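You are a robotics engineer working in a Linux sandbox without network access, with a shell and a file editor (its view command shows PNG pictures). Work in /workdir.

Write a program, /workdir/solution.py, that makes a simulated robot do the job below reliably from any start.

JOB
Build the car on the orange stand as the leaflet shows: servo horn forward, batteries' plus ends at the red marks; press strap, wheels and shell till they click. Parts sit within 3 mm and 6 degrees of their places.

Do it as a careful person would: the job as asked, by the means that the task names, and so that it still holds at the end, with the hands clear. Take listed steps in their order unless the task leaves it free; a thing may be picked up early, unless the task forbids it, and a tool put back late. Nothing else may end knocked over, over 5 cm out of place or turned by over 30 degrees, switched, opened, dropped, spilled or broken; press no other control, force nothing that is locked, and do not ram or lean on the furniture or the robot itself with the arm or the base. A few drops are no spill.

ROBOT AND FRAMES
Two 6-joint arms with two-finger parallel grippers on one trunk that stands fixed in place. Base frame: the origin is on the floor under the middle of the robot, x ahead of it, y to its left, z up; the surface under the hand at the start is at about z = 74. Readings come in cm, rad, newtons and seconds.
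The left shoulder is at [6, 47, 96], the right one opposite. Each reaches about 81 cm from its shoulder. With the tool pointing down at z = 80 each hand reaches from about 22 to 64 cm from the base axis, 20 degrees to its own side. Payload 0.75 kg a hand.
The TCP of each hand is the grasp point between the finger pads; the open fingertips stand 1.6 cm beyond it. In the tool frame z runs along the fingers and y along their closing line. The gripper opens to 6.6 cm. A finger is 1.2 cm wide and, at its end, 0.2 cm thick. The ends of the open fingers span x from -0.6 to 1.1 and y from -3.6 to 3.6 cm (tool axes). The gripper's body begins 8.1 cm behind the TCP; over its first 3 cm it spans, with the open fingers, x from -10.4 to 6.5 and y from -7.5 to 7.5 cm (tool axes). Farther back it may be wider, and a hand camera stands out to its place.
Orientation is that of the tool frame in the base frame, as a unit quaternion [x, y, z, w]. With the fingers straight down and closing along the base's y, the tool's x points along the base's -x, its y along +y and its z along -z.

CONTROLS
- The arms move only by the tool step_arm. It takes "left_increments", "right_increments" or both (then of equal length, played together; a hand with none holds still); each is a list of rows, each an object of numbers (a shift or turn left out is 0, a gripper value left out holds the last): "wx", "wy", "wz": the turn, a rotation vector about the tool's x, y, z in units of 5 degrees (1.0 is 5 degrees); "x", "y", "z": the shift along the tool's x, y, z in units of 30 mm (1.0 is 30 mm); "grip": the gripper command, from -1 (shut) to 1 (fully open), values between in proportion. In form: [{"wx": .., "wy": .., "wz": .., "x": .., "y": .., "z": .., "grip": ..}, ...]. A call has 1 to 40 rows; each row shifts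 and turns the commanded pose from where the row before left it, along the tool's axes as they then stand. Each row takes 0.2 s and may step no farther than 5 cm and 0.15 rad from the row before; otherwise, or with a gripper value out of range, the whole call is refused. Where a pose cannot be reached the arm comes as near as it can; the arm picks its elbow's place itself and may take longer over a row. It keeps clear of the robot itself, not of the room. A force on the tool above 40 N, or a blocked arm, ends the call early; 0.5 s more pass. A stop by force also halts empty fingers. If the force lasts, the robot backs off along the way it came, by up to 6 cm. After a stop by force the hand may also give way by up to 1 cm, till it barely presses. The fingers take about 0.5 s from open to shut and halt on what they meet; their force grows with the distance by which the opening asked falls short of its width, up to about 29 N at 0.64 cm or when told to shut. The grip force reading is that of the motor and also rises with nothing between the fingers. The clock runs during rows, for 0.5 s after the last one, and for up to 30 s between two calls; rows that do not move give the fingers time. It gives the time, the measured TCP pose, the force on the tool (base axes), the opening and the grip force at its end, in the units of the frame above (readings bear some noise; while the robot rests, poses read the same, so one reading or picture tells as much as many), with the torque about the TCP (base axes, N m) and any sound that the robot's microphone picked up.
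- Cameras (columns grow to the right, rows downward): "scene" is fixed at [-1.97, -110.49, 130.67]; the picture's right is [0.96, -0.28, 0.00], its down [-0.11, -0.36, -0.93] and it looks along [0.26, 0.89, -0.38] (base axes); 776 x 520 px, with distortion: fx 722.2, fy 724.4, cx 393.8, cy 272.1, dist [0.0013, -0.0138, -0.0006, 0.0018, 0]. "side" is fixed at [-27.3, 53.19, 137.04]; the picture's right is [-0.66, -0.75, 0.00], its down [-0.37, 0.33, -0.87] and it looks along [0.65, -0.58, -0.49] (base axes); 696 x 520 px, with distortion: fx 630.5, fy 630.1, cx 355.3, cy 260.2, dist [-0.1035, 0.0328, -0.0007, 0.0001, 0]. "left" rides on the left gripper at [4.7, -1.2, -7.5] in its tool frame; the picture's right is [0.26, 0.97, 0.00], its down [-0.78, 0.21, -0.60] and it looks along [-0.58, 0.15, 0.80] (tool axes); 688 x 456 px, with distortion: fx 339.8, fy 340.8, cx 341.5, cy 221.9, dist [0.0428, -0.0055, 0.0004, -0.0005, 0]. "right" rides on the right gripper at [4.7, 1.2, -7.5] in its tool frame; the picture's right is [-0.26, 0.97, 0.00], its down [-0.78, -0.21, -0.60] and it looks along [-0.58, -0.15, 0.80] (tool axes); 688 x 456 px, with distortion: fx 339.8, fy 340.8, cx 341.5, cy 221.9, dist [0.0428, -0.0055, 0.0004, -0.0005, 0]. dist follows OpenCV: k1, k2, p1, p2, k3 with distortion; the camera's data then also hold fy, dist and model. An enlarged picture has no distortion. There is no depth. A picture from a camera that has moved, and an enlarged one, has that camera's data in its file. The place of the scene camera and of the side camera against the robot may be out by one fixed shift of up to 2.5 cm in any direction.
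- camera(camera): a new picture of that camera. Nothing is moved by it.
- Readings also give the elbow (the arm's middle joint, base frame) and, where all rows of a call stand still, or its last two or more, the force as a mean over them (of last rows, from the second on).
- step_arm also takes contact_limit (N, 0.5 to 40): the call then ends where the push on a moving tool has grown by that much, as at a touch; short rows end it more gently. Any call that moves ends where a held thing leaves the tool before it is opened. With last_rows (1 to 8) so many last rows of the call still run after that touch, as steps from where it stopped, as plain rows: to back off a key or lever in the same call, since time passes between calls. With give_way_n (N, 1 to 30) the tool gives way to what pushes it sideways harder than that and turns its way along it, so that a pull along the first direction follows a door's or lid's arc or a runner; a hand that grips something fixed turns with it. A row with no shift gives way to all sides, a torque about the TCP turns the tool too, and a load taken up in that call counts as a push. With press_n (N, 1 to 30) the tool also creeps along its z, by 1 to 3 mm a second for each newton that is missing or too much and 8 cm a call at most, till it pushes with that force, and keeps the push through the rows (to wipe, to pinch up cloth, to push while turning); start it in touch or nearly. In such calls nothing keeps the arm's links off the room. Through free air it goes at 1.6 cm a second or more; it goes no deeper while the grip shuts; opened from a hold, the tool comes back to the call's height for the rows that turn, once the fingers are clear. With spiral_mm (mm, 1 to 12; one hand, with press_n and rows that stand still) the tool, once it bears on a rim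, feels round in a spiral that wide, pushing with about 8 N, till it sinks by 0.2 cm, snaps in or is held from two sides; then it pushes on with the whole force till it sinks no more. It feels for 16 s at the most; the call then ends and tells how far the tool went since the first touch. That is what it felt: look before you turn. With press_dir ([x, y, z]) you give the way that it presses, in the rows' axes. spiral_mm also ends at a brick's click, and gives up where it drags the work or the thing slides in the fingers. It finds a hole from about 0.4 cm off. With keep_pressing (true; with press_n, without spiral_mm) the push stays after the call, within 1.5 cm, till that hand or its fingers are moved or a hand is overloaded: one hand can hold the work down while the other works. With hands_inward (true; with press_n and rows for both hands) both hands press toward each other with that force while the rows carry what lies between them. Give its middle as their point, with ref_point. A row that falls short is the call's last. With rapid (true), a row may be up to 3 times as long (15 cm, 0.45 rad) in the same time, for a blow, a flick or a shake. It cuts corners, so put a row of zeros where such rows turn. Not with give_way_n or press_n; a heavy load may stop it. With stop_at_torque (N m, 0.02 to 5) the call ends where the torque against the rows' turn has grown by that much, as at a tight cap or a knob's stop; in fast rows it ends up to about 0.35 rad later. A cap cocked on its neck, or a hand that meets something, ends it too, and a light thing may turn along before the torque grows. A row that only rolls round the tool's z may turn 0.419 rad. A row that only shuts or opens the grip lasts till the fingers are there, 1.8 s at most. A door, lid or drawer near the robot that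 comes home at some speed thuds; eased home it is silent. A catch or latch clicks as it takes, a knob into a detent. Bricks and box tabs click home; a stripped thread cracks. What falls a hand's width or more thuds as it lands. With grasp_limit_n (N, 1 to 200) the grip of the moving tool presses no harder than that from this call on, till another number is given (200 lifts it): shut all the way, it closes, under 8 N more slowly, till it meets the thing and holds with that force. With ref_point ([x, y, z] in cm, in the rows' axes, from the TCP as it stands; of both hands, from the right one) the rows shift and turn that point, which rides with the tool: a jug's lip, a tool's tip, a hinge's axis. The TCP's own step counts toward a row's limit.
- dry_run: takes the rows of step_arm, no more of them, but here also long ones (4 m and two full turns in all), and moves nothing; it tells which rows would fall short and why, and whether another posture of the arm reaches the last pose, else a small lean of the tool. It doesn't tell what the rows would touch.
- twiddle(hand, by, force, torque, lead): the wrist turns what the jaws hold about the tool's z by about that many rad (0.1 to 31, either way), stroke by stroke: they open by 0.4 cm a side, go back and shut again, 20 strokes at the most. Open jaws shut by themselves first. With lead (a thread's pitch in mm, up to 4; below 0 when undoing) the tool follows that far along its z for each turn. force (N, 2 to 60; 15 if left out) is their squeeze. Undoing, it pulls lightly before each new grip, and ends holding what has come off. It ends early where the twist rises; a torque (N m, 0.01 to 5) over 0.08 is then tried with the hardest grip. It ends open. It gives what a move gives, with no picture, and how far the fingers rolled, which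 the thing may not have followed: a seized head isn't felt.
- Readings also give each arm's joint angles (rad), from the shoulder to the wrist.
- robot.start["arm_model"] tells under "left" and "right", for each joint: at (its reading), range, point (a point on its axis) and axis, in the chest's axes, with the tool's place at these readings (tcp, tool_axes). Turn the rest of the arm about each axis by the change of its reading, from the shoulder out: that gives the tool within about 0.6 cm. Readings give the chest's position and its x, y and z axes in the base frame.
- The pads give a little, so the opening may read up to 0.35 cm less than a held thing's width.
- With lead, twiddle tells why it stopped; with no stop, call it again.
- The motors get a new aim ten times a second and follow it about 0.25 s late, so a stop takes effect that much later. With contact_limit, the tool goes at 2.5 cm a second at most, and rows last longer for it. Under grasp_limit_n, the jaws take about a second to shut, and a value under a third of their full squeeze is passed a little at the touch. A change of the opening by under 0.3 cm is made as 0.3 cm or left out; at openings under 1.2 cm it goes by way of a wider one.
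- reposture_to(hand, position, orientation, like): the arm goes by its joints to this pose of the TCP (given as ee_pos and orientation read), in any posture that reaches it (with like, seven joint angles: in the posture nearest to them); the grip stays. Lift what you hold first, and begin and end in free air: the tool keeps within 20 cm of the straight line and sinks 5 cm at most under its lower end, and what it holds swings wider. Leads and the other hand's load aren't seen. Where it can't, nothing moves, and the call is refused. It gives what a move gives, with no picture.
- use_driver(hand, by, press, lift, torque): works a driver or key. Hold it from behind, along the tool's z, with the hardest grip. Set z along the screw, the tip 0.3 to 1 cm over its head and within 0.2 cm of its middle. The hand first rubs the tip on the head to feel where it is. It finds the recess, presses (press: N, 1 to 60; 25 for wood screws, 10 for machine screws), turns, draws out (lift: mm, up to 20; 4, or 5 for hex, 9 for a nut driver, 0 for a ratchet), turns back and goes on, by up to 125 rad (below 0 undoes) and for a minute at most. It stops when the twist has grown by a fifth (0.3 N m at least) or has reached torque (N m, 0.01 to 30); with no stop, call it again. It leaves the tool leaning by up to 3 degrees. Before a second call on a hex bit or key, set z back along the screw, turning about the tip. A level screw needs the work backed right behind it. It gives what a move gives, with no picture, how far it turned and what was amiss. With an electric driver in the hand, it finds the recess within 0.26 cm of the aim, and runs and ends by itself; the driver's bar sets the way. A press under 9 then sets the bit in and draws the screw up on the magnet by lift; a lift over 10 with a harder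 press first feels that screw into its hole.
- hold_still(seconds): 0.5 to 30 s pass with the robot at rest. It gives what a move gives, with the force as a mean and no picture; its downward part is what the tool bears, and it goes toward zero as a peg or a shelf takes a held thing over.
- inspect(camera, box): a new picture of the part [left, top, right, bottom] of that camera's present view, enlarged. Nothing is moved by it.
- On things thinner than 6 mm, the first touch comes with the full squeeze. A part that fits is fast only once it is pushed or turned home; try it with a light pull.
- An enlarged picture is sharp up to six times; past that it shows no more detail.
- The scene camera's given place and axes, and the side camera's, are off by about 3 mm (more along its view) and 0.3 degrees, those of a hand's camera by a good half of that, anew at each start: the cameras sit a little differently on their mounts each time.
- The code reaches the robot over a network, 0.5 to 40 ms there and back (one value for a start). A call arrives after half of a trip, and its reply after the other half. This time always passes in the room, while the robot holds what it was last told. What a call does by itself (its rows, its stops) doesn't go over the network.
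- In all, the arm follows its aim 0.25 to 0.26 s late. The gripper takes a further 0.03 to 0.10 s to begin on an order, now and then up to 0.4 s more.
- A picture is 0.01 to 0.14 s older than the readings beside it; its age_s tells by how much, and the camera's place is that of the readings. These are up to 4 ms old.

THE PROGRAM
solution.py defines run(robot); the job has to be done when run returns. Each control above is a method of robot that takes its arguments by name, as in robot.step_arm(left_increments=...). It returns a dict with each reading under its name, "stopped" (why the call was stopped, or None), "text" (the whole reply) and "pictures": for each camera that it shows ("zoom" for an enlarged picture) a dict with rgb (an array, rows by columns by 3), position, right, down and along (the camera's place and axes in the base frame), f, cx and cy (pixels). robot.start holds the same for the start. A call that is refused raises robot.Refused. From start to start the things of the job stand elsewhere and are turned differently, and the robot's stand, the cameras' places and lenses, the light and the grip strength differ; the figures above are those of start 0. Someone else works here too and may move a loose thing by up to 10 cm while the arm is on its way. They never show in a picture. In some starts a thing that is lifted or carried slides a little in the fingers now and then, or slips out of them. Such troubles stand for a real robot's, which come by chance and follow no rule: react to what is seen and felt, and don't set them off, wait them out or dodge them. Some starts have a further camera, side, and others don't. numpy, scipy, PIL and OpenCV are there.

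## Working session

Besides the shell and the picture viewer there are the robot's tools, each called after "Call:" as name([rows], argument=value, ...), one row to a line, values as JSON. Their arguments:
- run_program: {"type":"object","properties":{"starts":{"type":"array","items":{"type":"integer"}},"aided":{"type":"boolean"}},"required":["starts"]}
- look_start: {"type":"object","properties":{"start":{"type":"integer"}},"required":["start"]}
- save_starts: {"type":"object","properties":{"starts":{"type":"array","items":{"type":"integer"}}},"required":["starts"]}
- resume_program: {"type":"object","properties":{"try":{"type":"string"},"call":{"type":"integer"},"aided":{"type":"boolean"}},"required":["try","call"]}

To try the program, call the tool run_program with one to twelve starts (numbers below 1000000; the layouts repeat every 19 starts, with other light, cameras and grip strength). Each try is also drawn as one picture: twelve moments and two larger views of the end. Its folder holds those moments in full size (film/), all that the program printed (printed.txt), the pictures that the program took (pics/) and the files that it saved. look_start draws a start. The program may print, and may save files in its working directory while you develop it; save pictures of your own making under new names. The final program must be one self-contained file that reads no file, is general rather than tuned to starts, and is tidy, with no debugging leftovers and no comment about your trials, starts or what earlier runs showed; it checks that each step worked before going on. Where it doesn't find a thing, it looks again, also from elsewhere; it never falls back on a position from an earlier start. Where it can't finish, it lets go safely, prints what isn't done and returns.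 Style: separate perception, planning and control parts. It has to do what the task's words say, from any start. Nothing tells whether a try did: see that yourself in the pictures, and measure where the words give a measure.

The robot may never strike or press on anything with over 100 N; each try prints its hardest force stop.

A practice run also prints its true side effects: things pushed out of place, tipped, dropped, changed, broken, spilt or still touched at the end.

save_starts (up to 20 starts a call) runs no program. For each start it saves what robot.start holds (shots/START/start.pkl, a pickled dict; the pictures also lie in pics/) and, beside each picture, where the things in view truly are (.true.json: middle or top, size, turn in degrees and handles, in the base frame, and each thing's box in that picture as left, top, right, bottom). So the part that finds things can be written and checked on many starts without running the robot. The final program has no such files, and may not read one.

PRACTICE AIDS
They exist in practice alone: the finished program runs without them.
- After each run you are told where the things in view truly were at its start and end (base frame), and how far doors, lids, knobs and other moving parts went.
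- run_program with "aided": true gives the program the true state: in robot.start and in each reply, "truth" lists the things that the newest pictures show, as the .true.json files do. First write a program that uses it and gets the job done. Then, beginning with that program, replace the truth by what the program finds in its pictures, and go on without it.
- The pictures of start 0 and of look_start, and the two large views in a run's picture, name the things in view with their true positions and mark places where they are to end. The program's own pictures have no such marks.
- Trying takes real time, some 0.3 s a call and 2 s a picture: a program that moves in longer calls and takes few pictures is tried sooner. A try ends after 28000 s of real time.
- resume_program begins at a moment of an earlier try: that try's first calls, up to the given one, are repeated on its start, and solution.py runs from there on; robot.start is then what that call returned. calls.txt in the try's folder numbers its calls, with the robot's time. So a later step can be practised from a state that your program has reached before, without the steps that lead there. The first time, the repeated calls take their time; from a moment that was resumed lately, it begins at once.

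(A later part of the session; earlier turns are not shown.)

```bash
cd /workdir; cat src/27_find.py src/28_scene.py
```

```text
# ======================================================================================
# Perception: finding things by their colours
# ======================================================================================

def mat_colour(view):
    image = cv2.GaussianBlur(view.rgb, (0, 0), 1.0)[::3, ::3].astype(np.float32)
    red, green, blue = cv2.split(image)
    on_mat = (blue > 1.12 * red) & (green > 1.06 * red) & (blue < 1.7 * red) & (green > 60)
    return np.median(image[on_mat], axis=0) if on_mat.mean() > 0.02 else MAT_COLOUR


def band(values, *limits):
    """Rises from 0 to 1 between the first two limits, and falls again between any further two."""
    return np.interp(values, limits, (0, 1, 1, 0)[:len(limits)]).astype(np.float32)


def likeness(rgb, mat):
    """For each paint, how much each pixel looks like it, with the mat as the standard of colour."""
    image = rgb.astype(np.float32) * (MAT_COLOUR / mat / MAT_COLOUR[2]) + 0.02
    hue, depth, light = cv2.split(cv2.cvtColor(image, cv2.COLOR_RGB2HSV))
    hue, blueness = wrap(hue - 120, 360) + 120, band(1 - image[..., 1] / image[..., 2], 0.125, 0.175)
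    pale, dim = 1 - band(depth, 0.13, 0.21), 1 - band(depth, 0.3, 0.5)
    return {
        "red": band(hue, -30, -18, 11, 18) * band(depth, 0.3, 0.45) * band(light, 0.2, 0.3),
        "orange": band(hue, 3, 10, 26, 32) * band(depth, 0.45, 0.58) * band(light, 0.15, 0.25),
        "yellow": band(hue, 34, 41, 60, 70) * band(depth, 0.42, 0.55) * band(light, 0.35, 0.5),
        "brass": band(hue, 20, 30, 60, 75) * band(depth, 0.12, 0.25),
        "blue": band(hue, 195, 203, 235, 250) * blueness * band(depth, 0.2, 0.28) * band(light, 0.22, 0.32),
        "white": pale * band(light, 0.6, 0.9),
        "paper": (1 - band(depth, 0.2, 0.3)) * (1 - band(hue, 100, 180)) * band(light, 0.5, 0.7),
        "grey": np.maximum(pale, dim * (1 - band(light, 0.5, 0.7))) * band(light, 0.15, 0.3),
        "tyre": dim * (1 - band(light, 0.7, 0.95)),
        "rack": dim * (1 - band(light, 0.52, 0.68)),
        "black": (1 - band(light, 0.28, 0.5)) * (1 - band(depth, 0.5, 0.7)),
        "mat": band(hue, 165, 185, 225, 240) * band(depth, 0.08, 0.15, 0.4, 0.5) * band(light, 0.4, 0.55) * (1 - blueness)}


def colours(view):
    if "colours" not in view.maps:
        view.maps["colours"] = likeness(cv2.GaussianBlur(view.rgb, (0, 0), 0.7), view.mat)
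    return view.maps["colours"]


def hidden(view, points, obstacles, margin=0.0):
    covered = np.zeros(len(points), bool)
    for shape, frame in [*view.hand, *obstacles]:
        local = inverse(frame)
        eye = carry(local, view.frame[:3, 3])
        targets = eye + shape.span * (carry(local, points) - eye)
        near = np.nonzero(shape.bounds.hides(eye, targets, -0.7) & ~covered)[0]
        covered[near] = shape.hides(eye, targets[near], min(shape.slack, -margin) if margin else shape.slack)
    return covered


def blobs(view, paint, height, areas, obstacles, flat=()):
    """Middles of the patches of a paint whose area at that height is within the range, largest first.
    What obstacles hide is left out, and so is what shows against the `flat` things."""
    rows, columns = np.nonzero(colours(view)[paint][::2, ::2] > 0.5)
    if not len(rows):
        return []
    points = view.on_plane(2.0 * np.c_[columns, rows], height)
    usable = (points[:, :2] > REACHABLE[0]).all(1) & (points[:, :2] < REACHABLE[1]).all(1)
    usable[usable] = ~hidden(view, points[usable], obstacles, 0.25)
    usable[usable] = ~hidden(view, view.on_plane(2.0 * np.c_[columns, rows][usable], TABLE_Z), flat, 0.25)
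    rows, columns, points = rows[usable], columns[usable], points[usable]
    marks = np.zeros((view.height // 2 + 1, view.width // 2 + 1), np.uint8)
    marks[rows, columns] = 1
    labels = cv2.connectedComponents(cv2.dilate(marks, np.ones((3, 3), np.uint8)))[1][rows, columns]
    sizes = (2 * carry(inverse(view.frame), points)[:, 2] / view.f) ** 2
    found = [(sizes[labels == label].sum(), points[labels == label].mean(0)) for label in np.unique(labels)]
    return [middle for area, middle in sorted(found, key=lambda pair: -pair[0]) if areas[0] < area < areas[1]]


class Patch:
    """The part of a view round a place, against which paintings of a shape are matched."""
    RADIUS = 26

    def __init__(self, view, shape, middle, slide, obstacles):
        self.view, self.shape = view, shape
        depth = carry(inverse(view.frame), middle)[2]
        slant = np.linalg.norm(middle - view.frame[:3, 3]) / depth
        self.scale = self.RADIUS * depth / (shape.radius * view.f * slant)
        self.slide = int(slide * self.RADIUS / shape.radius) + 1
        self.size = 2 * (self.RADIUS + 4)
        span = self.size + 2 * self.slide
        self.corner = view.project(middle) - span / 2 / self.scale
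        pixels = self.corner + np.stack(np.meshgrid(np.arange(span), np.arange(span)), -1) / self.scale
        flat = pixels.reshape(-1, 2)
        self.seen = (view.inside(flat) & ~hidden(view, view.on_plane(flat, middle[2]), obstacles)).reshape(span, span)
        smooth = cv2.GaussianBlur(view.rgb, (0, 0), max(0.5, 0.4 / self.scale))
        self.likeness = likeness(sample(smooth, pixels), view.mat)
        self.evidence = {paint: ((self.likeness[paint] - 0.3 - 0.5 * self.likeness["mat"]) / 0.7 * self.seen).astype(np.float32)
                         for paint in shape.paints}

    def painting(self, frame):
        """For each pixel the number of the paint that the shape shows there, or -1."""
        canvas = np.full((self.size, self.size), -1, np.int16)
        offsets = self.view.project(carry(frame, self.shape.corners)) - self.view.project(carry(frame, self.shape.middle))
        pixels = np.round((offsets * self.scale + self.size / 2) * 16).astype(np.int32)
        middles = carry(frame, self.shape.middles)
        for k in np.argsort(middles[:, 2] - 0.1 * np.linalg.norm(middles - self.view.frame[:3, 3], axis=1)):
            outline = cv2.convexHull(pixels[self.shape.first_corner[k]:self.shape.first_corner[k + 1]])
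            cv2.fillConvexPoly(canvas, outline, self.shape.paints.index(self.shape.solids[k].paint), shift=4)
        return canvas

    def match(self, frame):
        """The pose slid sideways to where the colours agree best, and the evidence for it."""
        canvas = self.painting(frame)
        scores = sum(cv2.matchTemplate(self.evidence[paint], (canvas == k).astype(np.float32), cv2.TM_CCORR)
                     for k, paint in enumerate(self.shape.paints))
        _, score, _, place = cv2.minMaxLoc(scores)
        middle = carry(frame, self.shape.middle)
        pixel = self.corner + (np.array(place) + self.size / 2) / self.scale
        return shifted(frame, self.view.on_plane(pixel, middle[2])[0] - middle), score

    def agreement(self, frame):
        """How well the visible part of the shape has its colours (1 at best), and how much of it is visible."""
        canvas, inner = self.painting(frame), np.s_[self.slide:-self.slide, self.slide:-self.slide]
        visible = np.count_nonzero(self.seen[inner] & (canvas >= 0))
        score = sum(self.evidence[paint][inner][canvas == k].sum() for k, paint in enumerate(self.shape.paints))
        return score / max(visible, 1), visible / max(np.count_nonzero(canvas >= 0), 1)


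class Sighting:
    """A fitted pose with the share of its outline on edges, the agreement of its colours, and the share in view."""

    def __init__(self, views, shape, start, prior, obstacles, reach):
        self.frame, self.edges, self.crispness = fit_shape(views, shape, start, prior, obstacles, reach)
        patches = [Patch(view, shape, carry(self.frame, shape.middle), 0, obstacles) for view in views]
        self.colours, self.visible = max((patch.agreement(self.frame) for patch in patches), key=lambda pair: pair[1])
        self.merit = self.edges + self.colours

    def beats(self, edges, colours, visible):
        return self.edges > edges and self.colours > colours and self.visible > visible

    def __str__(self): return "%s yaw %d up %.2f  %.2f %.2f %.2f" % (self.frame[:3, 3], yaw_of(self.frame) / DEG, self.frame[2, 2], self.edges, self.colours, self.visible)  #D


ON_TABLE = stiffness((1, 1, 0.01), (0.2 * DEG, 0.2 * DEG, 20 * DEG))


def recognise(views, shape, spot, rests, obstacles, prior=ON_TABLE, finalists=3):
    """The best sighting of a shape that lies near a spot in one of these ways, turned anyhow."""
    frames = [flat_pose(*spot, yaw) @ rest for rest in rests for yaw in np.arange(0, 360, 12) * DEG]
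    frames = [shifted(frame, (spot - carry(frame, shape.middle)) * (1, 1, 0)) for frame in frames]
    middle = np.mean([carry(frame, shape.middle) for frame in frames], axis=0)
    patch = Patch(views[-1], shape, middle, 0.2 + 0.9 * shape.radius, obstacles)
    chosen = []
    for frame, _ in sorted((patch.match(patch.match(frame)[0]) for frame in frames), key=lambda pair: -pair[1]):
        if len(chosen) < finalists and all(np.linalg.norm(difference(frame, other)[3:]) > 30 * DEG for other in chosen):
            turned = (patch.match(nudged(frame, np.r_[0, 0, 0, 0, 0, yaw * DEG])) for yaw in (0, -3, 3, -6, 6))
            chosen.append(max(turned, key=lambda pair: pair[1])[0])
    return max((Sighting(views, shape, frame, prior, obstacles, 0.2 + 0.08 * shape.radius) for frame in chosen),
               key=lambda sighting: sighting.merit)


def recognise_askew(views, kind, spot, obstacles):
    """Sightings from two sides of a part that lies near a spot in any attitude."""
    shape, eyes = kind.shape, np.array([view.frame[:3, 3] for view in views])
    patches = [Patch(view, shape, spot, 1.5 + 0.6 * shape.radius, obstacles) for view in views]

    def match(frame):
        slid, scores = zip(*(patch.match(frame) for patch in patches))
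        sights = unit([carry(other, shape.middle) for other in slid] - eyes)
        across = np.eye(3) - sights[:, :, None] * sights[:, None]
        middle = np.linalg.solve(across.sum(0), np.einsum("kij,kj->i", across, eyes))
        miss = np.linalg.norm(across[0] @ (middle - eyes[0]))
        return shifted(frame, middle - carry(frame, shape.middle)), sum(scores) * tukey(miss, 0.4 * shape.radius)

    def best(frames):
        return sorted(map(match, frames), key=lambda pair: -pair[1])

    chosen = []
    for frame, _ in best(frame for frame, _ in best(pose(spot - way @ shape.middle, way) for way in kind.attitudes())[:150]):
        if len(chosen) < 10 and all(kind.misfit(frame, other) > 0.5 * shape.radius for other in chosen):
            chosen.append(frame)
    for span in (9 * DEG, 5 * DEG, 3 * DEG):
        chosen = [best(nudged(frame, np.r_[0, 0, 0, span * axis]) for axis in (0 * X, X, Y, Z, -X, -Y, -Z))[0][0] for frame in chosen]
    return [Sighting(views, shape, frame, stiffness(0.5, 10 * DEG), obstacles, 0.2 + 0.06 * shape.radius) for frame in chosen]


# ======================================================================================
# Perception: what is where
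# ======================================================================================

def find_fingers(views, opening):
    """The camera's pose from the fingertips, as views of the open fingers show it. Their frames are the stated one."""
    fingers = Shape(finger_solids(opening)[::2])
    knuckles = [(Shape(finger_solids(opening)[1::2], -0.6), np.eye(4))]
    starts = [pose(shift) for shift in np.vstack([np.zeros(3), 0.3 * np.eye(3), -0.3 * np.eye(3)])]
    fits = [fit_shape(views, fingers, start, stiffness(0.3, 0.4 * DEG), knuckles, 0.35, np.eye(4)) for start in starts]
    frame, score, _ = max(fits, key=lambda fit: fit[1])
    return inverse(frame) @ views[0].frame, score


def find_leaflet(views, stand):
    """The leaflet's pose behind the stand that best parts what looks like paper from what looks like mat."""
    eyes, points, votes = [], [], []
    for view in views:
        rows, columns = np.mgrid[2:view.height:5, 2:view.width:5].reshape(2, -1)
        spots = view.on_plane(np.c_[columns, rows], TABLE_Z)
        local = carry(inverse(stand), spots)
        near = (np.abs(local[:, 0] - 12) < 7) & (np.abs(local[:, 1]) < 34)
        near[near] = ~hidden(view, spots[near], [(STAND, stand)])
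        eyes.append(view.frame[:3, 3]), points.append(spots[near])
        votes.append((0.3 + 0.7 * colours(view)["paper"] - 1.3 * colours(view)["mat"])[rows, columns][near])

    def frame(place):
        return stand @ flat_pose(place[0], place[1], -CHASSIS_HEIGHT, place[2] * DEG)

    def score(place):
        local = inverse(frame(place))
        return sum(vote[LEAFLET.hides(carry(local, eye), carry(local, spots))].sum() for eye, spots, vote in zip(eyes, points, votes))

    place = np.array([11.0, 0, 0])
    for span in (8, 3, 1.5):
        for axis in (1, 0, 2):
            place = max((place + step * np.eye(3)[axis] for step in sorted(np.linspace(-span, span, 13), key=abs)), key=score)
    return frame(place)


def spokes_up_front(view, frame):
    """A wheel's pose turned so that its spokes are on the side where the view shows them; its other face is dark."""
    eye = carry(inverse(frame), view.frame[:3, 3])
    if abs(unit(eye)[1]) < 0.15:
        return frame
    angles = np.linspace(0, math.pi, 40)
    rim = np.c_[np.cos(angles), 0 * angles, np.sin(angles)] * np.sign(eye[2])
    face, wall = (np.percentile(sample(paint_map(view, "grey"), view.project(carry(frame, np.vstack(
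        [radius * rim + 0.48 * np.sign(eye[1]) * Y for radius in radii])))), share)
        for radii, share in (((0.6, 0.7, 0.78), 75), ((0.95, 1.05), 50)))
    note("   spokes", float(face - wall), eye[1])  #D
    return frame if (face - wall > 0.2) == (eye[1] > 0) else frame @ flat_pose(0, 0, 0, math.pi)


def refit(views, shape, frame, prior, obstacles, steps):
    """A sighting of a shape near a pose, sought from each of these steps. The farther off, the crisper it has to be."""
    def merit(fit):
        step = difference(fit[0], frame)
        return fit[2] - 0.15 * (np.linalg.norm(step[:3]) + min(shape.radius, 2) * np.linalg.norm(step[3:]))

    best = max((fit_shape(views, shape, nudged(frame, step), prior, obstacles, 0.25) for step in steps), key=merit)
    return Sighting(views, shape, best[0], prior, obstacles, 0.05)


def find_held(view, part, tool):
    """Sights a part between the fingers, where it can slide and swivel but not move along their closing line."""
    axes = tool[:3, :3]
    prior = stiffness((0.2, 0.04, 0.12), np.array([1, 3, 1.5]) * DEG, axes)
    steps = [np.r_[axes @ (x, 0, z), swivel * DEG * axes[:, 1]]
             for x, z, swivel in itertools.product((-0.3, 0, 0.3), (-0.25, 0, 0.25, 0.5), (-10, 0, 10))]
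    return max((refit([view], shape, tool @ part.held, prior, [], steps) for shape in part.kind.gripped), key=lambda seen: seen.crispness)


class Part:
    """`propped` tells that it does not simply lie flat, `held` is its pose in the hand, `step` is set once it is seated,
    and `barred` are the tool poses at which it could not be taken."""

    def __init__(self, kind, frame, propped=False):
        self.kind, self.frame, self.propped = kind, frame, propped
        self.step = self.held = None
        self.barred = []

    @property
    def middle(self):
        return carry(self.frame, self.kind.shape.middle)


class Scene:
    CELL = 0.5

    def __init__(self):
        self.stand = None
        self.fixtures = [(PLINTH, np.eye(4))]
        self.racks = []
        self.parts = []
        self.last_seen = {}
        axes = [np.arange(low, high, self.CELL) for low, high in REACHABLE.T]
        self.cells = np.stack(np.meshgrid(*axes, [TABLE_Z], indexing="ij"), -1)[:, :, 0]
        self.bare = np.zeros(self.cells.shape[:2], bool)

    def shapes(self, *without):
        return [(part.kind.shape, part.frame) for part in self.parts if part not in without]

    def obstacles(self, *without):
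        stand = [] if self.stand is None else [(STAND, self.stand)]
        return stand + self.fixtures + self.racks + self.shapes(*without)

    def loose(self, kind):
        return [part for part in self.parts if part.kind is kind and part.step is None]

    def forget(self, part):
        self.parts.remove(part)
        self.last_seen[part.kind] = part.middle

    def undone(self):
        return [step for step in STEPS if not any(part.step is step for part in self.parts)]

    def note_seated(self, part):
        """A part that needs no press may have fallen right into a seat."""
        kind = part.kind
        for step in self.undone():
            if step.kind is kind and not kind.clicks and kind.misfit(part.frame, self.stand @ step.seat) < kind.play:
                part.step, part.frame = step, self.stand @ step.seat

    def missing(self, kind):
        return sum(step.kind is kind for step in STEPS) - sum(part.kind is kind for part in self.parts)

    def has_racks(self, kind):
        shape, count = (WHEEL_RACK, 2) if kind is WHEELS else (BATTERY_RACK, 1)
        return sum(known is shape for known, _ in self.racks) == count

    def on_chassis(self, spot):
        local = carry(inverse(self.stand), spot)
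        return abs(local[0]) < 7.5 and abs(local[1]) < 4 and local[2] > -1

    def floor(self, spot):
        """The point under a spot on which a part would lie."""
        for height, supports in ((0.53, [(STAND, self.stand)]), (0.4, self.racks)):
            if any(shape.depth(carry(inverse(frame), (*spot[:2], TABLE_Z + 0.2))) < 0 for shape, frame in supports):
                return np.r_[spot[:2], TABLE_Z + height]
        return np.r_[spot[:2], TABLE_Z]

    def vacant(self, *without):
        """The cells where nothing is known to stand."""
        points = self.cells + 0.3 * Z
        return np.all([shape.bounds.depth(carry(inverse(frame), points)) > 0.15 for shape, frame in self.obstacles(*without)], axis=0)

    def in_sight(self, view):
        """The cells where a view would show a small part whole."""
        points = self.cells + 0.8 * Z
        local = carry(inverse(view.frame), points)
        seen = (local[..., 2] > 1) & (np.linalg.norm(local, axis=-1) < 42) & view.inside(view.pixels(local), 10)
        seen[seen] = ~hidden(view, points[seen], [])
        seen = cv2.erode(seen.astype(np.uint8), np.ones((7, 7), np.uint8)) > 0
        seen[seen] = ~hidden(view, points[seen], self.obstacles())
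        return seen

    def note_mat(self, view):
        local = carry(inverse(view.frame), self.cells)
        pixels = view.pixels(local)
        self.bare |= (local[..., 2] > 1) & view.inside(pixels, 4) & (sample(cv2.blur(colours(view)["mat"], (5, 5)), pixels) > 0.4)

    def note_racks(self, view):
        """Finds racks. A wheel is taken to stand in each cradle, spokes outward, until a close look tells more."""
        cells = blobs(view, "yellow", TABLE_Z + 1, BATTERIES.areas, self.obstacles())
        for kind, shape, areas, least in ((BATTERIES, BATTERY_RACK, (40, 130), 0.25), (WHEELS, WHEEL_RACK, (12, 60), 0.7)):
            spots = blobs(view, "rack", TABLE_Z + 0.4, areas, self.obstacles(), self.racks)
            for spot in spots + ([np.median(cells, axis=0)] if shape is BATTERY_RACK and len(cells) > 2 else []):
                if self.has_racks(kind):
                    break
                seen = recognise([view], shape, np.r_[spot[:2], TABLE_Z], [np.eye(4)], self.obstacles())
                note("   rack", areas, seen)  #D
                if seen.beats(0.85, least, 0.5):
                    outward = seen.frame[:3, 1] @ (seen.frame - self.stand)[:3, 3] > 0
                    frame = seen.frame @ flat_pose(0, 0, 0, 0 if outward else math.pi)
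                    self.racks.append((shape, frame))
                    if shape is WHEEL_RACK:
                        self.parts += [Part(WHEELS, frame @ pose((0, y, 1.63)), propped=True) for y in (-2.3, 2.3)]

    def note_stand(self, views):
        """The stand's pose by one arm's present views, which cancels the error in that camera's place."""
        prior = stiffness((0.15, 0.15, 0.03), np.array([0.05, 0.05, 0.3]) * DEG)
        frame, score, _ = fit_shape(views, STAND, self.stand, prior, self.shapes(), 0.15)
        note("  stand", difference(frame, self.stand)[:3], yaw_of(frame) / DEG, score)  #D
        if score < 0.5:
            return self.stand
        self.stand = nudged(self.stand, 0.4 * difference(frame, self.stand))
        for part in self.parts:
            if part.step is not None:
                part.frame = self.stand @ part.step.seat
        return frame

    def spots(self, view, kind):
        """Places in a view where a part of this kind may be that is not known yet."""
        height = TABLE_Z + max(0.9, kind.shape.middle[2] + kind.rests[0][2, 3])
        return blobs(view, kind.paint, height, kind.areas, self.obstacles(), self.racks if kind is WHEELS else [])

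    def spots_on_chassis(self, view, kind):
        """Places on the chassis where a view shows more of a kind's paint than the known things account for."""
        alike = [(shape if shape is kind.shape else shape.painted(kind.paint), frame) for shape, frame in self.obstacles()
                 if shape is kind.shape or kind.paint in shape.paints]
        return [spot for spot in blobs(view, kind.paint, self.stand[2, 3] + 1, kind.areas, [], alike) if self.on_chassis(spot)]

    def identify(self, view, kind, spot, known=None):
        """The part that an enlarged view shows at a spot, or None. `known` is the one that was there before."""
        obstacles, floor, sightings = self.obstacles(known), self.floor(spot), []
        if known is not None and known.propped:
            steps = [np.r_[0.4 * shift, 0, 0, 0] for shift in (0 * X, X, Y, -X, -Y)]
            sightings.append(refit([view], kind.shape, known.frame, stiffness((0.1, 0.1, 0.03), 1.5 * DEG), obstacles, steps))
        for rests, finalists in ((kind.rests[:1], 3), (kind.rests[1:], 5)):
            if rests and not any(seen.merit > 1.3 for seen in sightings) and not self.on_chassis(spot):
                sightings.append(recognise([view], kind.shape, floor, rests, obstacles, finalists=finalists))
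        seen = max(sightings, key=lambda seen: seen.merit)
        note("   see", kind.name, seen)  #D
        KEEP.append(("identify", kind.name, view, seen.frame, spot))  #D
        if not seen.beats(0.55, 0.1, 0.55 if known is None else 0.3) or seen.merit < 0.88:
            return None
        frame = spokes_up_front(view, seen.frame) if kind is WHEELS else seen.frame
        return Part(kind, frame, known is not None and known.propped and seen is sightings[0])

    def identify_askew(self, views, kind, spot):
        """The part that enlarged views from two sides show near a spot, lying on anything and anyhow; or None."""
        known = self.obstacles()
        fellows = [(kind.backdrop, part.frame) for part in self.parts if part.kind is kind]
        sightings = [seen for seen in recognise_askew(views, kind, spot, known + fellows)
                     if -0.3 < room(carry(seen.frame, np.vstack([kind.shape.middles, kind.shape.corners])), 0, known) < 1.0]
        seen = max(sightings, key=lambda seen: seen.merit + seen.crispness, default=None)
        note("   askew", kind.name, seen, LAST.get("truth") and [(t["centre"], t["tilt"], t["yaw"]) for t in LAST["truth"] if kind.name in t["name"].split()[-1]])  #D
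        KEEP.extend(("askew", kind.name, view, pose(spot) if seen is None else seen.frame, spot, [(p.kind.name, p.frame) for p in self.parts], self.stand, self.racks) for view in views)  #D
        if seen is None or not seen.beats(0.55, 0.1, 0.3) or seen.merit < 0.88:
            return None
        part = Part(kind, spokes_up_front(views[0], seen.frame) if kind is WHEELS else seen.frame, True)
        self.note_seated(part)
        return part

    def find_near(self, views, part):
        """Sights a part that may sit askew near its pose on the chassis."""
        steps = [np.r_[shift, 0, 0, 0] for shift in 0.4 * np.array([0 * Z, Z, Z + X, Z - X, Z + Y, Z - Y, 2 * Z])]
        return refit(views, part.kind.shape, part.frame, stiffness(0.2, 5 * DEG), self.obstacles(part), steps)
```

```bash
cd /workdir; cat src/30_kinematics.py src/35_plan.py
```

```text
# ======================================================================================
# Planning: the arm's geometry, and where it truly is for given readings
# ======================================================================================

def about_y(angle):
    c, s = math.cos(angle), math.sin(angle)
    return np.array([[c, 0, s], [0, 1, 0], [-s, 0, c]])


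def about_z(angle):
    c, s = math.cos(angle), math.sin(angle)
    return np.array([[c, -s, 0], [s, c, 0], [0, 0, 1]])


class Linkage:
    """Waist, shoulder, elbow and a roll-pitch-roll wrist."""
    JOINTS = [0, 1, 3, 4, 5, 6]

    def __init__(self, model, chest):
        points, axes = np.array(model["point"]), np.array(model["axis"])
        upper, fore, hand = points[3] - points[1], points[5] - points[3], model["tcp"] - points[5]
        self.root = chest @ pose(points[1])
        self.lengths = np.linalg.norm([upper, fore, hand], axis=1)
        self.crook = math.atan2(upper @ unit(fore * (1, 1, 0)), upper[2]) - model["at"][1]
        self.signs = np.sign([axes[0] @ Z, 1, 1, axes[4] @ fore, 1, axes[6] @ hand])
        self.limits = np.array(model["range"])[self.JOINTS]

    def tool(self, joints):
        upper, fore, hand = self.lengths
        waist = about_z(joints[0])
        forearm = waist @ about_y(joints[1] + joints[2])
        rotation = forearm @ about_z(joints[3]) @ about_y(joints[4]) @ about_z(joints[5])
        elbow = upper * waist @ about_y(joints[1] + self.crook)[:, 2]
        return self.root @ pose(elbow + fore * forearm[:, 2] + hand * rotation[:, 2], rotation)

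    def joints(self, frame):
        """The joint angles for a tool pose, with the elbow up and the wrist unflipped; None beyond reach."""
        upper, fore, hand = self.lengths
        local = inverse(self.root) @ frame
        wrist = local[:3, 3] - hand * local[:3, 2]
        cosine = (wrist @ wrist - upper ** 2 - fore ** 2) / (2 * upper * fore)
        if abs(cosine) >= 1:
            return None
        bend, waist = math.acos(cosine), math.atan2(wrist[1], wrist[0])
        slope = (math.atan2(math.hypot(wrist[0], wrist[1]), wrist[2])
                 - math.atan2(fore * math.sin(bend), upper + fore * cosine))
        rest = about_y(-slope - bend) @ about_z(-waist) @ local[:3, :3]
        return np.array([waist, slope - self.crook, bend + self.crook, math.atan2(rest[1, 2], rest[0, 2]),
                         math.acos(np.clip(rest[2, 2], -1, 1)), math.atan2(rest[2, 1], -rest[2, 0])])

    def loads(self, joints):
        """How heavily the arm's weight bears on each joint, as a share of the most that it can."""
        upper, fore = math.sin(joints[1] + self.crook), math.sin(joints[1] + joints[2])
        forearm = about_y(joints[1] + joints[2])
        wrist = forearm @ about_z(joints[3])
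        hand = wrist @ about_y(joints[4])[:, 2]
        lever = np.array([-hand[1], hand[0], 0])
        return np.array([0, 0.55 * upper + 0.37 * fore + 0.08 * lever[1], 0.82 * fore + 0.18 * lever[1],
                         lever @ forearm[:, 2], lever @ wrist[:, 1], 0])


class Calibration:
    """Joint zeros, sag, the stand's place and the camera's seat, fitted to what the grid shows."""
    SPREADS = np.r_[[2.5 * DEG] * 6, [0.4 * DEG] * 6, 1.5, 1.5, 0.3, [0.5 * DEG] * 3, [0.2] * 3, [0.2 * DEG] * 3]
    NOISE = np.r_[[0.04] * 3, [0.1 * DEG] * 3]

    def __init__(self, linkage, seat, mount):
        """`seat` is the camera's pose as stated from the read tool, `mount` its pose from the fingertips."""
        self.linkage, self.seat, self.mount = linkage, seat, mount
        self.values = np.zeros(len(self.SPREADS))
        self.covariance = np.diag(self.SPREADS ** 2)
        self.sightings = []
        self.origin = np.zeros(3)

    def ends(self, values):
        root = self.linkage.root
        stand = shifted(root @ nudged(np.eye(4), values[12:18]) @ inverse(root), self.origin)
        return stand, nudged(self.seat, values[18:24])

    def camera(self, joints, values=None):
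        values = self.values if values is None else values
        stand, seat = self.ends(values)
        return stand @ self.linkage.tool(joints + values[:6] + values[6:12] * self.linkage.loads(joints)) @ seat

    def tool(self, joints):
        return self.camera(joints) @ inverse(self.mount)

    def joints(self, frame):
        """The joint readings at which the tool truly has this pose; None beyond reach."""
        stand, seat = self.ends(self.values)
        true = self.linkage.joints(inverse(stand) @ frame @ self.mount @ inverse(seat))
        if true is None:
            return None
        joints = true - self.values[:6]
        return joints - self.values[6:12] * self.linkage.loads(joints)

    def motion(self, joints):
        """How the tool moves with each joint."""
        here = self.tool(joints)
        return np.array([difference(self.tool(joints + step), here) for step in 1e-5 * np.eye(6)]).T / 1e-5

    def jacobian(self, joints):
        here = self.camera(joints)
        return np.array([difference(self.camera(joints, self.values + step), here)
                         for step in 1e-4 * np.eye(len(self.values))]).T / 1e-4

    def expected(self, joints, seen):
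        """Where the camera should be, given how it is seen to be turned and how high it is."""
        here, jacobian = self.camera(joints), self.jacobian(joints)
        spread = jacobian @ self.covariance @ jacobian.T + np.diag(self.NOISE ** 2)
        gain = np.linalg.solve(spread[2:, 2:], spread[2:, :2]).T
        return here[:2, 3] + gain @ difference(seen, here)[2:]

    def learn(self, joints, seen):
        """Takes in a camera pose. The newest one counts most, so the model is truest where the arm is."""
        for _ in range(1 if len(self.sightings) > 3 else 3):
            jacobian = self.jacobian(joints)
            newest = jacobian / self.NOISE[:, None], (difference(seen, self.camera(joints)) + jacobian @ self.values) / self.NOISE
            rows = np.vstack([np.diag(1 / self.SPREADS), 4 * newest[0]] + [s[0] for s in self.sightings])
            sides = np.concatenate([0 * self.SPREADS, 4 * newest[1]] + [s[1] for s in self.sightings])
            self.covariance = np.linalg.inv(rows.T @ rows)
            self.values = self.covariance @ rows.T @ sides
        self.sightings.append(newest)


# ======================================================================================
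# Planning: room for the hand, grips and routes
# ======================================================================================

SNUG, LET_GO = 0.3, 0.18
RELAY_COST = 2.5


def ring(xs, ys, z, across, along):
    """Points round a rectangle."""
    grid = np.stack(np.meshgrid(np.linspace(*xs, across), np.linspace(*ys, along), [z], indexing="ij"), -1)[:, :, 0]
    return np.vstack([grid[0], grid[-1], grid[1:-1, 0], grid[1:-1, -1]])


FINGER_POINTS = np.vstack(
    [ring((-0.495 - 0.36 * up, 0.495 + 0.195 * up), (0.1 * up, 0.15 + 0.45 * up), -up, 5 + int(0.7 * up), 2 + int(0.5 * up))
     for up in (0, 0.2, 0.45, *np.arange(0.75, 5.2, 0.4))]
    + [ring((-2.9, 2.7), (0.4, 2.5), -up, 5, 3) for up in (5.7, 7, 8.5)])
BODY_POINTS = np.vstack(
    [ring((-3.5, 3.5), (-7.5, 7.5), -up, 4, 8) for up in (9.7, 13, 17)]
    + [ring((2.8, 7.2), (-3.4, 3.4), -up, 3, 4) for up in (7.8, 10, 12.5)]
    + [ring((-10.8, -4), (-3, 3), -up, 4, 4) for up in (10.5, 14, 18)]
    + [ring((-4.5, 4.5), (-4.5, 4.5), -up, 4, 4) for up in (21, 25)])


def hand_points(opening):
    finger = FINGER_POINTS + opening / 2 * Y
    return np.vstack([finger, finger * (1, -1, 1), BODY_POINTS])


def hand_room(tool, opening, obstacles):
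    points = hand_points(opening)
    return room(carry(tool, points), 0.02 + 0.01 * np.minimum(-points[:, 2], 10) ** 2, obstacles)


def lean_cost(tool):
    lean = math.acos(np.clip(-tool[2, 2], -1, 1))
    return (lean / (15 * DEG)) ** 2 if lean < 57 * DEG else np.inf


def strain(arm, tool):
    """How awkward a pose is for the arm; infinite beyond its safe reach."""
    joints = arm.calibration.joints(tool) if lean_cost(tool) < np.inf else None
    if joints is None:
        return np.inf
    low, high = arm.linkage.limits.T
    bend = joints[2] - arm.linkage.crook
    if (joints < low + 0.08).any() or (joints > high - 0.08).any() or bend < 0.3 or joints[4] < 0.25:
        return np.inf
    return lean_cost(tool) + 12 * max(0.0, 0.75 - bend) ** 2 / 0.45 + 0.1 * abs(joints[5])


class Placing:
    """The ways for an arm to hold a part at any of some poses. `entry` is the way that the part leaves them, and
    `barred` are tool poses that have failed there."""

    def __init__(self, arm, kind, frames, obstacles, spare, entry=Z, lead=2.0, margin=0.0, barred=()):
        self.arm, self.kind, self.obstacles, self.spare, self.margin, self.barred = arm, kind, obstacles, spare, margin, barred
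        self.frames = np.vstack([frame @ kind.twins for frame in frames])
        self.exit = lead * np.asarray(entry)
        self.known = {}

    def best(self, grip):
        """The cost and the part's pose, of all its twins, that suit this grip best."""
        if grip not in self.known:
            self.known[grip] = np.inf, None
            tools = self.frames @ grip.frame
            for k in np.argsort(tools[:, 2, 2]):
                if lean_cost(tools[k]) < self.known[grip][0]:
                    cost = max(strain(self.arm, tools[k]), strain(self.arm, shifted(tools[k], self.exit)))
                    if cost < self.known[grip][0] and self.fits(tools[k], grip.width):
                        self.known[grip] = cost, self.frames[k]
        return self.known[grip]

    def ease(self, origin=None):
        """The least cost of any grip, with that of its lean where the part is to come from."""
        leans = [0 if origin is None else min(0.5 * lean_cost(origin @ grip.frame), 20) for grip in self.kind.grips]
        return min(grip.cost + lean + self.best(grip)[0] for grip, lean in zip(self.kind.grips, leans))

    def fits(self, tool, width):
        if any(np.linalg.norm(difference(tool, other) * (1, 1, 1, 3, 3, 3)) < 0.6 for other in self.barred):
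            return False
        return all(hand_room(frame, opening, self.obstacles) > self.margin for frame, opening in
                   ((tool, width), (tool, width + self.spare), (shifted(tool, self.exit / 2), width)))


def best_grip(kind, first, second):
    """The grip that serves both placings at the least cost, with that cost; the grip is None if none does."""
    best = np.inf, None
    known, fresh = sorted(((second, 1.0), (first, 0.5)), key=lambda pair: -len(pair[0].known))
    for grip in sorted(kind.grips, key=lambda g: g.cost):
        cost = grip.cost
        for placing, weight in (known, fresh):
            if cost < best[0]:
                cost += weight * placing.best(grip)[0]
        if cost < best[0]:
            best = cost, grip
    return best


def between(start, end, step=0.07):
    count = max(1, math.ceil(np.abs(end - start).max() / step))
    return [start + (end - start) * (k + 1) / count for k in range(count)]


def straight(arm, start, end, spacing=1.0):
    """Postures along the straight line between two tool poses; None where it leaves the arm's reach."""
    step = difference(end, start)
    count = max(1, math.ceil(np.linalg.norm(step[:3]) / spacing))
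    path = [arm.calibration.joints(nudged(start, step * (k + 1) / count)) for k in range(count)]
    return None if any(joints is None for joints in path) else path


def raised(arm, tool, height, retreat):
    """The posture for a tool pose lifted to a height and drawn towards the shoulder, farther if its reach needs it."""
    inward = unit((arm.linkage.root[:3, 3] - tool[:3, 3]) * (1, 1, 0))
    for extra in np.arange(0, 12, 0.5):
        joints = arm.calibration.joints(shifted(tool, max(0, height - tool[2, 3]) * Z + (retreat + extra) * inward))
        if joints is not None and joints[2] - arm.linkage.crook > 0.25:
            return joints
    return None


def low_ways(arm, start, goal):
    """Corners of ways that stay near the table, and turn the hand there, before they climb to the goal."""
    first, sunk = arm.calibration.joints(start), raised(arm, shifted(goal, (start - goal)[2, 3] * Z), 0, 0)
    if sunk is None or first is None or goal[2, 3] < start[2, 3] + 3:
        return
    for share, lift, extra in sorted(itertools.product((0.8, 0.7, 0.6, 0.45, 0.3), (0, 2.2), (0, 1.5)),
                                     key=lambda way: way[0] * way[1] + (1 - way[0]) * (6 + way[2])):
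        foot = arm.calibration.tool(np.r_[(first + share * (sunk - first))[:5], sunk[5]])
        low, high = start[2, 3] + lift, goal[2, 3] + extra
        yield [raised(arm, tool, height, 0) for tool, height in ((start, low), (foot, low), (foot, high), (goal, high))]


def high_ways(arm, start, goal):
    for height, retreat in ((0, 0), (80, 0), (83, 0), (85, 0), (87, 0), (85, 4), (90, 0), (90, 6), (94, 10), (100, 14)):
        yield [raised(arm, tool, height, retreat) for tool in (start, goal)]


def route(arm, start, goal, points, obstacles, laden):
    """Postures from one tool pose to another that keep the points clear. It climbs no more than it has to."""
    margins = np.clip(0.7 - 0.08 * points[:, 2], 0.7, 1.5)
    best = -np.inf, None
    for corners in itertools.chain(low_ways(arm, start, goal) if laden else (), high_ways(arm, start, goal)):
        stops = [arm.calibration.joints(start), *corners, arm.calibration.joints(goal)]
        if any(joints is None for joints in stops):
            continue
        path = [joints for a, b in zip(stops, stops[1:]) if np.abs(a - b).max() > 1e-3 for joints in between(a, b)]
        tools = [arm.calibration.tool(joints) for joints in path]
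        care = [np.clip(min(np.abs(difference(tool, end)).max() for end in (start, goal)) / 3 - 0.1, -0.1, 1) for tool in tools]
        clear = room(np.array([carry(tool, points) for tool in tools]), np.outer(care, margins), obstacles) if path else 1
        if clear > 0:
            if laden: note("  route", len(corners), len(path), np.array([t[2, 3] for t in tools[::max(1, len(tools) // 8)]]).round(1))  #D
            return path
        best = max(best, (clear, path), key=lambda pair: pair[0])
    return best[1] if best[0] > -0.4 else None


def raised_pose(arm, tool, rise):
    joints = raised(arm, tool, tool[2, 3] + rise, 0)
    return shifted(tool, rise * Z) if joints is None else arm.calibration.tool(joints)


def widest_opening(tool, grip, obstacles, least=SNUG, margin=0.0):
    """An opening at which the fingers are well clear both of the part and of what is round it."""
    spares = (spare for spare in (1.8, 1.3, 0.9, 0.6) if hand_room(tool, grip.width + spare + 0.2, obstacles) > margin)
    return min(FULL_OPENING, grip.width + next(spares, least))


def pointing_down(position, yaw=0.0, lean=0.0):
    return pose(position, about_z(yaw) @ about_y(math.pi - lean))


def vantage(arm, spot, obstacles, unlike=None):
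    """A tool pose from which the camera sees the spot ahead of the fingers, and from another side than the view `unlike`;
    None if the arm has none."""
    mount = arm.calibration.mount
    sight = mount[:3, :3] @ unit((0, -0.3, 1))
    options = []
    for distance, lean, yaw in itertools.product((28, 32, 24), (0, 12, 24, 36, 48), (0, -25, -50, 25)):
        tool = pointing_down(spot, arm.sign * yaw * DEG, lean * DEG) @ pose(-mount[:3, 3] - distance * sight)
        if unlike is None or tool[:3, :3] @ sight @ unit(spot - unlike.frame[:3, 3]) < math.cos(22 * DEG):
            options.append((strain(arm, tool) + abs(yaw) / 25 + abs(distance - 28) / 4, tool))
    for cost, tool in sorted(options, key=lambda option: option[0]):
        if cost < np.inf and tool[2, 3] > TABLE_Z + 12 and room(carry(tool, hand_points(FULL_OPENING)), 3.0, obstacles) > 0:
            return tool
    return None


def side_glance(arm, obstacles):
    """A tool pose from which the camera sees from another side what is now under the fingers; None if the arm has none."""
    for roll, back in itertools.product((75, -75, 50, -50, 25, -25), (3, 1)):
        tool = arm.tool @ pose(rotation=about_z(roll * DEG)) @ pose((back, 0, -0.5))
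        if strain(arm, tool) < np.inf and room(carry(tool, hand_points(FULL_OPENING)), 1.0, obstacles) > 0:
            return tool
    return None


class Move:
    """One arm takes a part from `source` to `target` with one grip, and from there it falls into `landing` (all poses of
    the part); `step` is None for the mat."""

    def __init__(self, part, first, second, step=None, surcharge=0.0):
        cost, self.grip = best_grip(part.kind, first, second)
        self.arm, self.part, self.step, self.cost = first.arm, part, step, cost + surcharge
        self.mishaps = 0
        if self.grip is not None:
            self.source, self.target = first.best(self.grip)[1], second.best(self.grip)[1]
            self.landing = second.frames[0]


def lying(arm, part, scene, *frames):
    spare = SNUG if scene.on_chassis(frames[0][:3, 3]) else 0.8
    return Placing(arm, part.kind, frames, scene.obstacles(part), spare, barred=part.barred)


def stopovers(scene, part, rest, arms):
    """Poses at which the part can lie on the bare mat, the handiest for these arms first."""
    free, options = (scene.bare & scene.vacant(part)).astype(np.uint8), []
    reach = math.ceil(np.linalg.norm(part.kind.shape.corners, axis=1).max() / scene.CELL)
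    stretch = sum(np.maximum(np.linalg.norm((scene.cells - arm.linkage.root[:3, 3])[..., :2], axis=-1) - 46, 0) ** 2 for arm in arms)
    stretch += 0.02 * np.linalg.norm(scene.cells - part.middle, axis=-1) ** 2
    for yaw in np.arange(0, 360, 30) * DEG:
        corners = carry(flat_pose(0, 0, 0, yaw) @ rest, part.kind.shape.corners)[:, 1::-1] / scene.CELL + reach
        footprint = cv2.fillConvexPoly(np.zeros((2 * reach + 1,) * 2, np.uint8), cv2.convexHull(np.round(corners).astype(np.int32)), 1)
        clearance = scene.CELL * cv2.distanceTransform(cv2.erode(free, footprint, borderValue=0), cv2.DIST_L2, 3)
        costs = np.where(clearance > 0.9, stretch + 150 * np.maximum(2 - clearance, 0), np.inf)
        cells = np.argwhere((costs < np.inf))
        cells = cells[np.argsort(costs[tuple(cells.T)])]
        options += [(costs[tuple(cell)], scene.cells[tuple(cell)], yaw) for cell in cells[np.unique(cells // 4, axis=0, return_index=True)[1]]]
    return [flat_pose(*spot, yaw) @ rest for _, spot, yaw in sorted(options, key=lambda option: option[0])[:400]]


def plan_relay(scene, part, source, goal, twice=True):
    """The best move to the mat from where the goal can be reached, if need be by one more such move.
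    Failing that, it is one that leaves the part more nearly upright."""
    kind, moves, tipped = part.kind, [], part.kind.tilt(part.frame) > 0.3
    for rest in kind.rests:
        headway = 50 + kind.tilt(rest) if kind.tilt(rest) < kind.tilt(part.frame) - 0.3 else np.inf
        stops, least, patience = [], np.inf, np.inf
        for frame in stopovers(scene, part, rest, (source.arm, goal.arm)):
            onward = RELAY_COST + min(best_grip(kind, lying(goal.arm, part, scene, frame), goal)[0], headway)
            if onward < least:
                stops.append((onward, lying(source.arm, part, scene, frame, *kind.askew(frame) * tipped)))
                moves.append(Move(part, source, stops[-1][1], surcharge=onward))
                least = min(least, moves[-1].cost)
            patience = min(patience, 72 if least < np.inf else np.inf) - 1
            if not patience:
                break
        if twice and stops and least > 4 * RELAY_COST and rest is kind.rests[0]:
            onward, stop = min(stops[:100], key=lambda pair: pair[0] + pair[1].ease(part.frame if tipped else None))
            first = plan_relay(scene, part, source, stop, False)
            if first is not None:
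                first.cost += onward
                moves.append(first)
        if any(move.cost < np.inf for move in moves) or not tipped:
            break
    return min((move for move in moves if move.cost < np.inf), key=lambda move: move.cost, default=None)


def plan_put_down(scene, move):
    """Where the part can be laid with the hold that it has now, if need be with a little fall; None if nowhere."""
    arm, part = move.arm, move.part
    grip = Grip(inverse(part.held), move.grip.width, 0)
    places = [[] if scene.on_chassis(move.source[:3, 3]) else [move.source]]
    for frames in itertools.chain(places, (stopovers(scene, part, rest, [arm])[:72] for rest in part.kind.rests)):
        for lift in (0, 0.25, 0.5):
            options = [Placing(arm, part.kind, [shifted(frame, lift * Z)], scene.obstacles(part), SNUG).best(grip) for frame in frames]
            if any(cost < np.inf for cost, _ in options):
                return min(options, key=lambda option: option[0])[1]
    return None


def plan_move(scene, step, arms, active):
    """The next move for a step: to the seat if one grip serves well, otherwise to a better place on the mat."""
    kind = step.kind
    strays = [part for part in scene.loose(kind) if scene.on_chassis(part.middle)][:1]
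    seat, entry = scene.stand @ step.release, scene.stand[:3, :3] @ step.entry
    seats = {arm: Placing(arm, kind, [seat], scene.obstacles(*strays), LET_GO, entry, kind.lead, kind.berth) for arm in arms}
    sources = [(part, lying(arm, part, scene, part.frame)) for arm in arms for part in strays or scene.loose(kind)]
    moves = [Move(part, source, seats[source.arm], step, 0.5 * (source.arm is not active)) for part, source in sources]
    if moves and min(move.cost for move in moves) > RELAY_COST + 2:
        part, source = min(sources, key=lambda pair: pair[1].ease())
        moves.append(plan_relay(scene, part, source, min(seats.values(), key=Placing.ease)))
    return min((move for move in moves if move is not None and move.cost < np.inf), key=lambda move: move.cost, default=None)
```

```bash
cd /workdir; cat src/50_arm.py
```

```text
# ======================================================================================
# Control: one arm
# ======================================================================================

STILL = {"x": 0.0}


def grip_row(width):
    return {"grip": float(np.clip(2 * width / FULL_OPENING - 1, -1, 1))}


class Setback(Exception):
    """Something did not go as planned; the step can be tried again."""


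class Interrupted(Setback):
    """A move ended early."""


class Friction:
    """Each joint rests within a band round its aim; the band's middle and width are learnt as it moves."""
    PRIOR = DEG * np.array([[0, 0, 0.13, 0], [0, 1.7, 0.5, 0.85], [0, 0.35, 0.15, 0.22],
                            [0, 0, 0.12, 0], [0, 0, 0.12, 0], [0, 0, 0.12, 0]])
    SPREADS = DEG * np.array([[0.02, 0.01, 0.1, 0.01], [0.3, 0.6, 0.2, 0.4], [0.15, 0.25, 0.1, 0.15],
                              [0.05, 0.1, 0.1, 0.05], [0.05, 0.1, 0.1, 0.05], [0.02, 0.01, 0.1, 0.01]])

    def __init__(self, linkage):
        self.linkage = linkage
        self.values = self.PRIOR.copy()
        self.covariances = np.array([np.diag(s ** 2) for s in self.SPREADS])

    def terms(self, joints, drive):
        loads = self.linkage.loads(joints)
        return np.c_[np.ones(6), loads, -drive, -drive * np.abs(loads)]

    def aim(self, joints, drive):
        """The aim that leaves the joints here when they move with this sign (0 holds them)."""
        return joints - (self.terms(joints, drive) * self.values).sum(1)

    def learn(self, joints, aim, moved):
        drive = np.sign(moved)
        surprise = self.aim(joints, drive) - aim
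        for joint, terms in enumerate(self.terms(joints, drive)):
            if abs(moved[joint]) > 0.3 * DEG and abs(surprise[joint]) < 1.5 * DEG:
                spread = self.covariances[joint] @ terms
                gain = spread / (terms @ spread + (0.2 * DEG) ** 2)
                self.values[joint] += gain * surprise[joint]
                self.covariances[joint] += np.diag(0.001 * self.SPREADS[joint] ** 2) - np.outer(gain, spread)


class Arm:
    LEAST_SLIP = DEG * np.array([0, 0.35, 0.35, 0.6, 0.7, 0.5])
    STIFFNESS = np.array([180, 270, 250, 55, 70, 30])

    def __init__(self, robot, side):
        start = robot.start
        self.robot, self.side = robot, side
        self.sign = 1 if side == "left" else -1
        chest = pose(start["chest position"], Rotation.from_matrix(np.transpose(start["chest axes"])).as_matrix())
        self.linkage = Linkage(start["arm_model"][side], chest)
        self.friction = Friction(self.linkage)
        self.heard = ""
        self.read(start)
        self.aim = self.reading
        seat = inverse(self.reading) @ View(start["pictures"][side]).stated
        self.calibration = Calibration(self.linkage, seat, inverse(FINGERTIPS) @ seat)

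    def read(self, reply):
        self.reply = reply
        self.reading = pose(reply[self.side + "_ee_pos"], Rotation.from_quat(reply[self.side + "_orientation"]).as_matrix())
        self.joints = self.linkage.joints(self.reading)
        self.opening = reply[self.side + "_grip_width"]

    @property
    def tool(self):
        return self.calibration.tool(self.joints)

    @property
    def clicked(self):
        return "snap" in self.heard or "click" in self.heard

    def rows_to(self, aim, pace=3.0):
        """Rows that take the commanded pose to this aim, at `pace` cm a row at most. They are rounded as the robot
        rounds them, so that the commanded pose stays known."""
        start, rows = self.aim, []
        step = difference(self.linkage.tool(aim), start)
        count = max(1, math.ceil(max(np.linalg.norm(step[:3]) / pace, np.linalg.norm(step[3:]) / min(0.14, 0.1 * pace))))
        for k in range(count):
            local = inverse(self.aim) @ nudged(start, step * (k + 1) / count)
            shift, twist = local[:3, 3].round(2), turn_vector(local[:3, :3]).round(4)
            rows.append(dict(zip(("x", "y", "z", "wx", "wy", "wz"), np.r_[shift / 3, twist / (5 * DEG)].tolist())))
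            self.aim = self.aim @ pose(shift, turn(twist))
        return rows

    def play(self, rows):
        for first in range(0, len(rows), 40):
            self.read(self.robot.step_arm(**{self.side + "_increments": rows[first:first + 40]}))
            self.heard += str(self.reply.get("heard", ""))
            TRACE.append((self.side, rows[first:first + 40], {}, {k: v for k, v in self.reply.items() if k not in ("pictures", "truth")}, self.aim, self.tool))  #D
            if self.reply["stopped"]:
                self.aim = self.reading
                raise Interrupted(self.reply["stopped"])

    def follow(self, path, pace=2.5, opening=None):
        """Moves through a list of postures, leading each joint by its friction, and rests at the last."""
        rows, last = [], self.joints
        for joints in path:
            moved, last = joints - last, joints
            aim = self.friction.aim(joints, np.clip(moved / (0.1 * DEG), -1, 1))
            rows += self.rows_to(aim, pace)
        if rows:
            if opening is not None:
                rows[0].update(grip_row(opening))
            self.play(rows + [STILL] * 3 + self.rows_to(self.friction.aim(last, np.zeros(6))))
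            self.friction.learn(self.joints, aim, moved)

    def hold(self):
        self.play(self.rows_to(self.friction.aim(self.joints, np.zeros(6))))

    def sync(self):
        """Sets the aim outright, which is needed wherever the robot may have changed it."""
        self.aim = self.linkage.tool(self.friction.aim(self.joints, np.zeros(6)))
        self.read(self.robot.reposture_to(hand=self.side, position=self.aim[:3, 3].tolist(),
                                          orientation=Rotation.from_matrix(self.aim[:3, :3]).as_quat().tolist()))

    def stroke(self, goal, pace=0.22):
        """A short straight move. Joints slip in jerks, so those with little to do stay stuck and the rest make up for them."""
        joints = self.calibration.joints(goal)
        if joints is None:
            raise Setback("the hand cannot reach")
        weights = np.r_[[1 / 0.02] * 3, [1 / (0.6 * DEG)] * 3]
        motion = self.calibration.motion(joints) * weights[:, None]
        stuck = np.abs(joints - self.joints) < self.LEAST_SLIP
        left_out = motion[:, stuck] @ (joints - self.joints)[stuck]
        joints[stuck] = self.joints[stuck]
        joints[~stuck] += np.linalg.lstsq(motion[:, ~stuck], left_out, rcond=None)[0]
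        drive = np.clip((joints - self.joints) / (0.03 * DEG), -1, 1)
        self.play(self.rows_to(self.friction.aim(self.joints, drive)) + self.rows_to(self.friction.aim(joints, drive), pace) + [STILL] * 2)
        return difference(goal, self.tool)[:3]

    def push(self, force):
        """Bears on what the tool touches with this force, by aiming each joint beyond it."""
        levers = self.calibration.motion(self.joints)[:3].T
        drive = np.clip(1.3 * levers @ unit(force) / np.maximum(np.linalg.norm(levers, axis=1), 3), -1, 1) ** 3
        aim = self.friction.aim(self.joints, drive) + levers @ force / 100 / self.STIFFNESS
        self.play(self.rows_to(aim, 1.0) + [STILL] * 3)

    def slide(self, goal, opening=None):
        path = straight(self, self.tool, goal)
        if path is None:
            raise Setback("the hand cannot reach")
        self.follow(path, 1.0, opening)

    def set_opening(self, width):
        self.play([grip_row(width)])

    def holds(self, grip):
        return -0.45 < self.opening - grip.width < 0.3

    def look(self, *spots):
        """The hand camera's picture, then an enlarged one of each set of world points."""
        joints = self.joints
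        views = [View(self.robot.camera(camera=self.side)["pictures"][self.side], self.calibration.camera(joints))]
        seen = camera_from_grid(views[0], views[0].frame)
        if seen is not None:
            expected = self.calibration.expected(joints, seen)
            seen[:2, 3] = expected + wrap(seen[:2, 3] - expected, GRID)
            self.calibration.learn(joints, seen)
            views[0].frame = seen
        views[0].mat = mat_colour(views[0])
        views[0].hand = [(Shape(finger_solids(self.opening), -0.08), views[0].frame @ inverse(self.calibration.mount))]
        return views + [self.zoom(views[0], points) for points in spots]

    def zoom(self, wide, points):
        view = View(self.robot.inspect(camera=self.side, box=wide.box_round(points))["pictures"]["zoom"], wide.frame)
        view.mat, view.hand = wide.mat, wide.hand
        return view


class Approach:
    """Strokes towards a tool pose from the side `back`. Each allows for how far the free ones before it missed."""

    def __init__(self, arm, goal, back):
        self.arm, self.goal, self.back = arm, goal, back
        self.misses = []

    @property
    def error(self):
        return difference(self.arm.tool, self.goal)[:3]

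    @property
    def gap(self):
        return self.error @ self.back

    def stroke(self, start, end, aside=0.0):
        """Strokes between two distances from the goal, and returns how far it missed its aim."""
        offset = aside + sum(self.misses) / (len(self.misses) + 0.5)
        self.arm.stroke(shifted(self.goal, start * self.back + offset), 1.0)
        return self.arm.stroke(shifted(self.goal, end * self.back + offset))

    def rehearse(self, end):
        miss = self.stroke(end + 1.1, end)
        if np.abs(miss).max() < 0.5:
            self.misses.append(miss)

    def settle(self, tolerance, tries=8):
        """Goes all the way, again and again until it rests within the tolerance (in the tool's axes). False if it never does."""
        blocked = 0
        for _ in range(tries):
            self.rehearse(0.0)
            blocked = blocked + 1 if self.gap > 0.4 else 0
            if blocked > 1:
                break
            if self.within(tolerance):
                self.arm.hold()
                if self.within(tolerance):
                    return True
        self.arm.hold()
        return False

    def within(self, tolerance):
        note("    settle", self.error @ self.goal[:3, :3])  #D
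        return (np.abs(self.error @ self.goal[:3, :3]) < tolerance).all()
```

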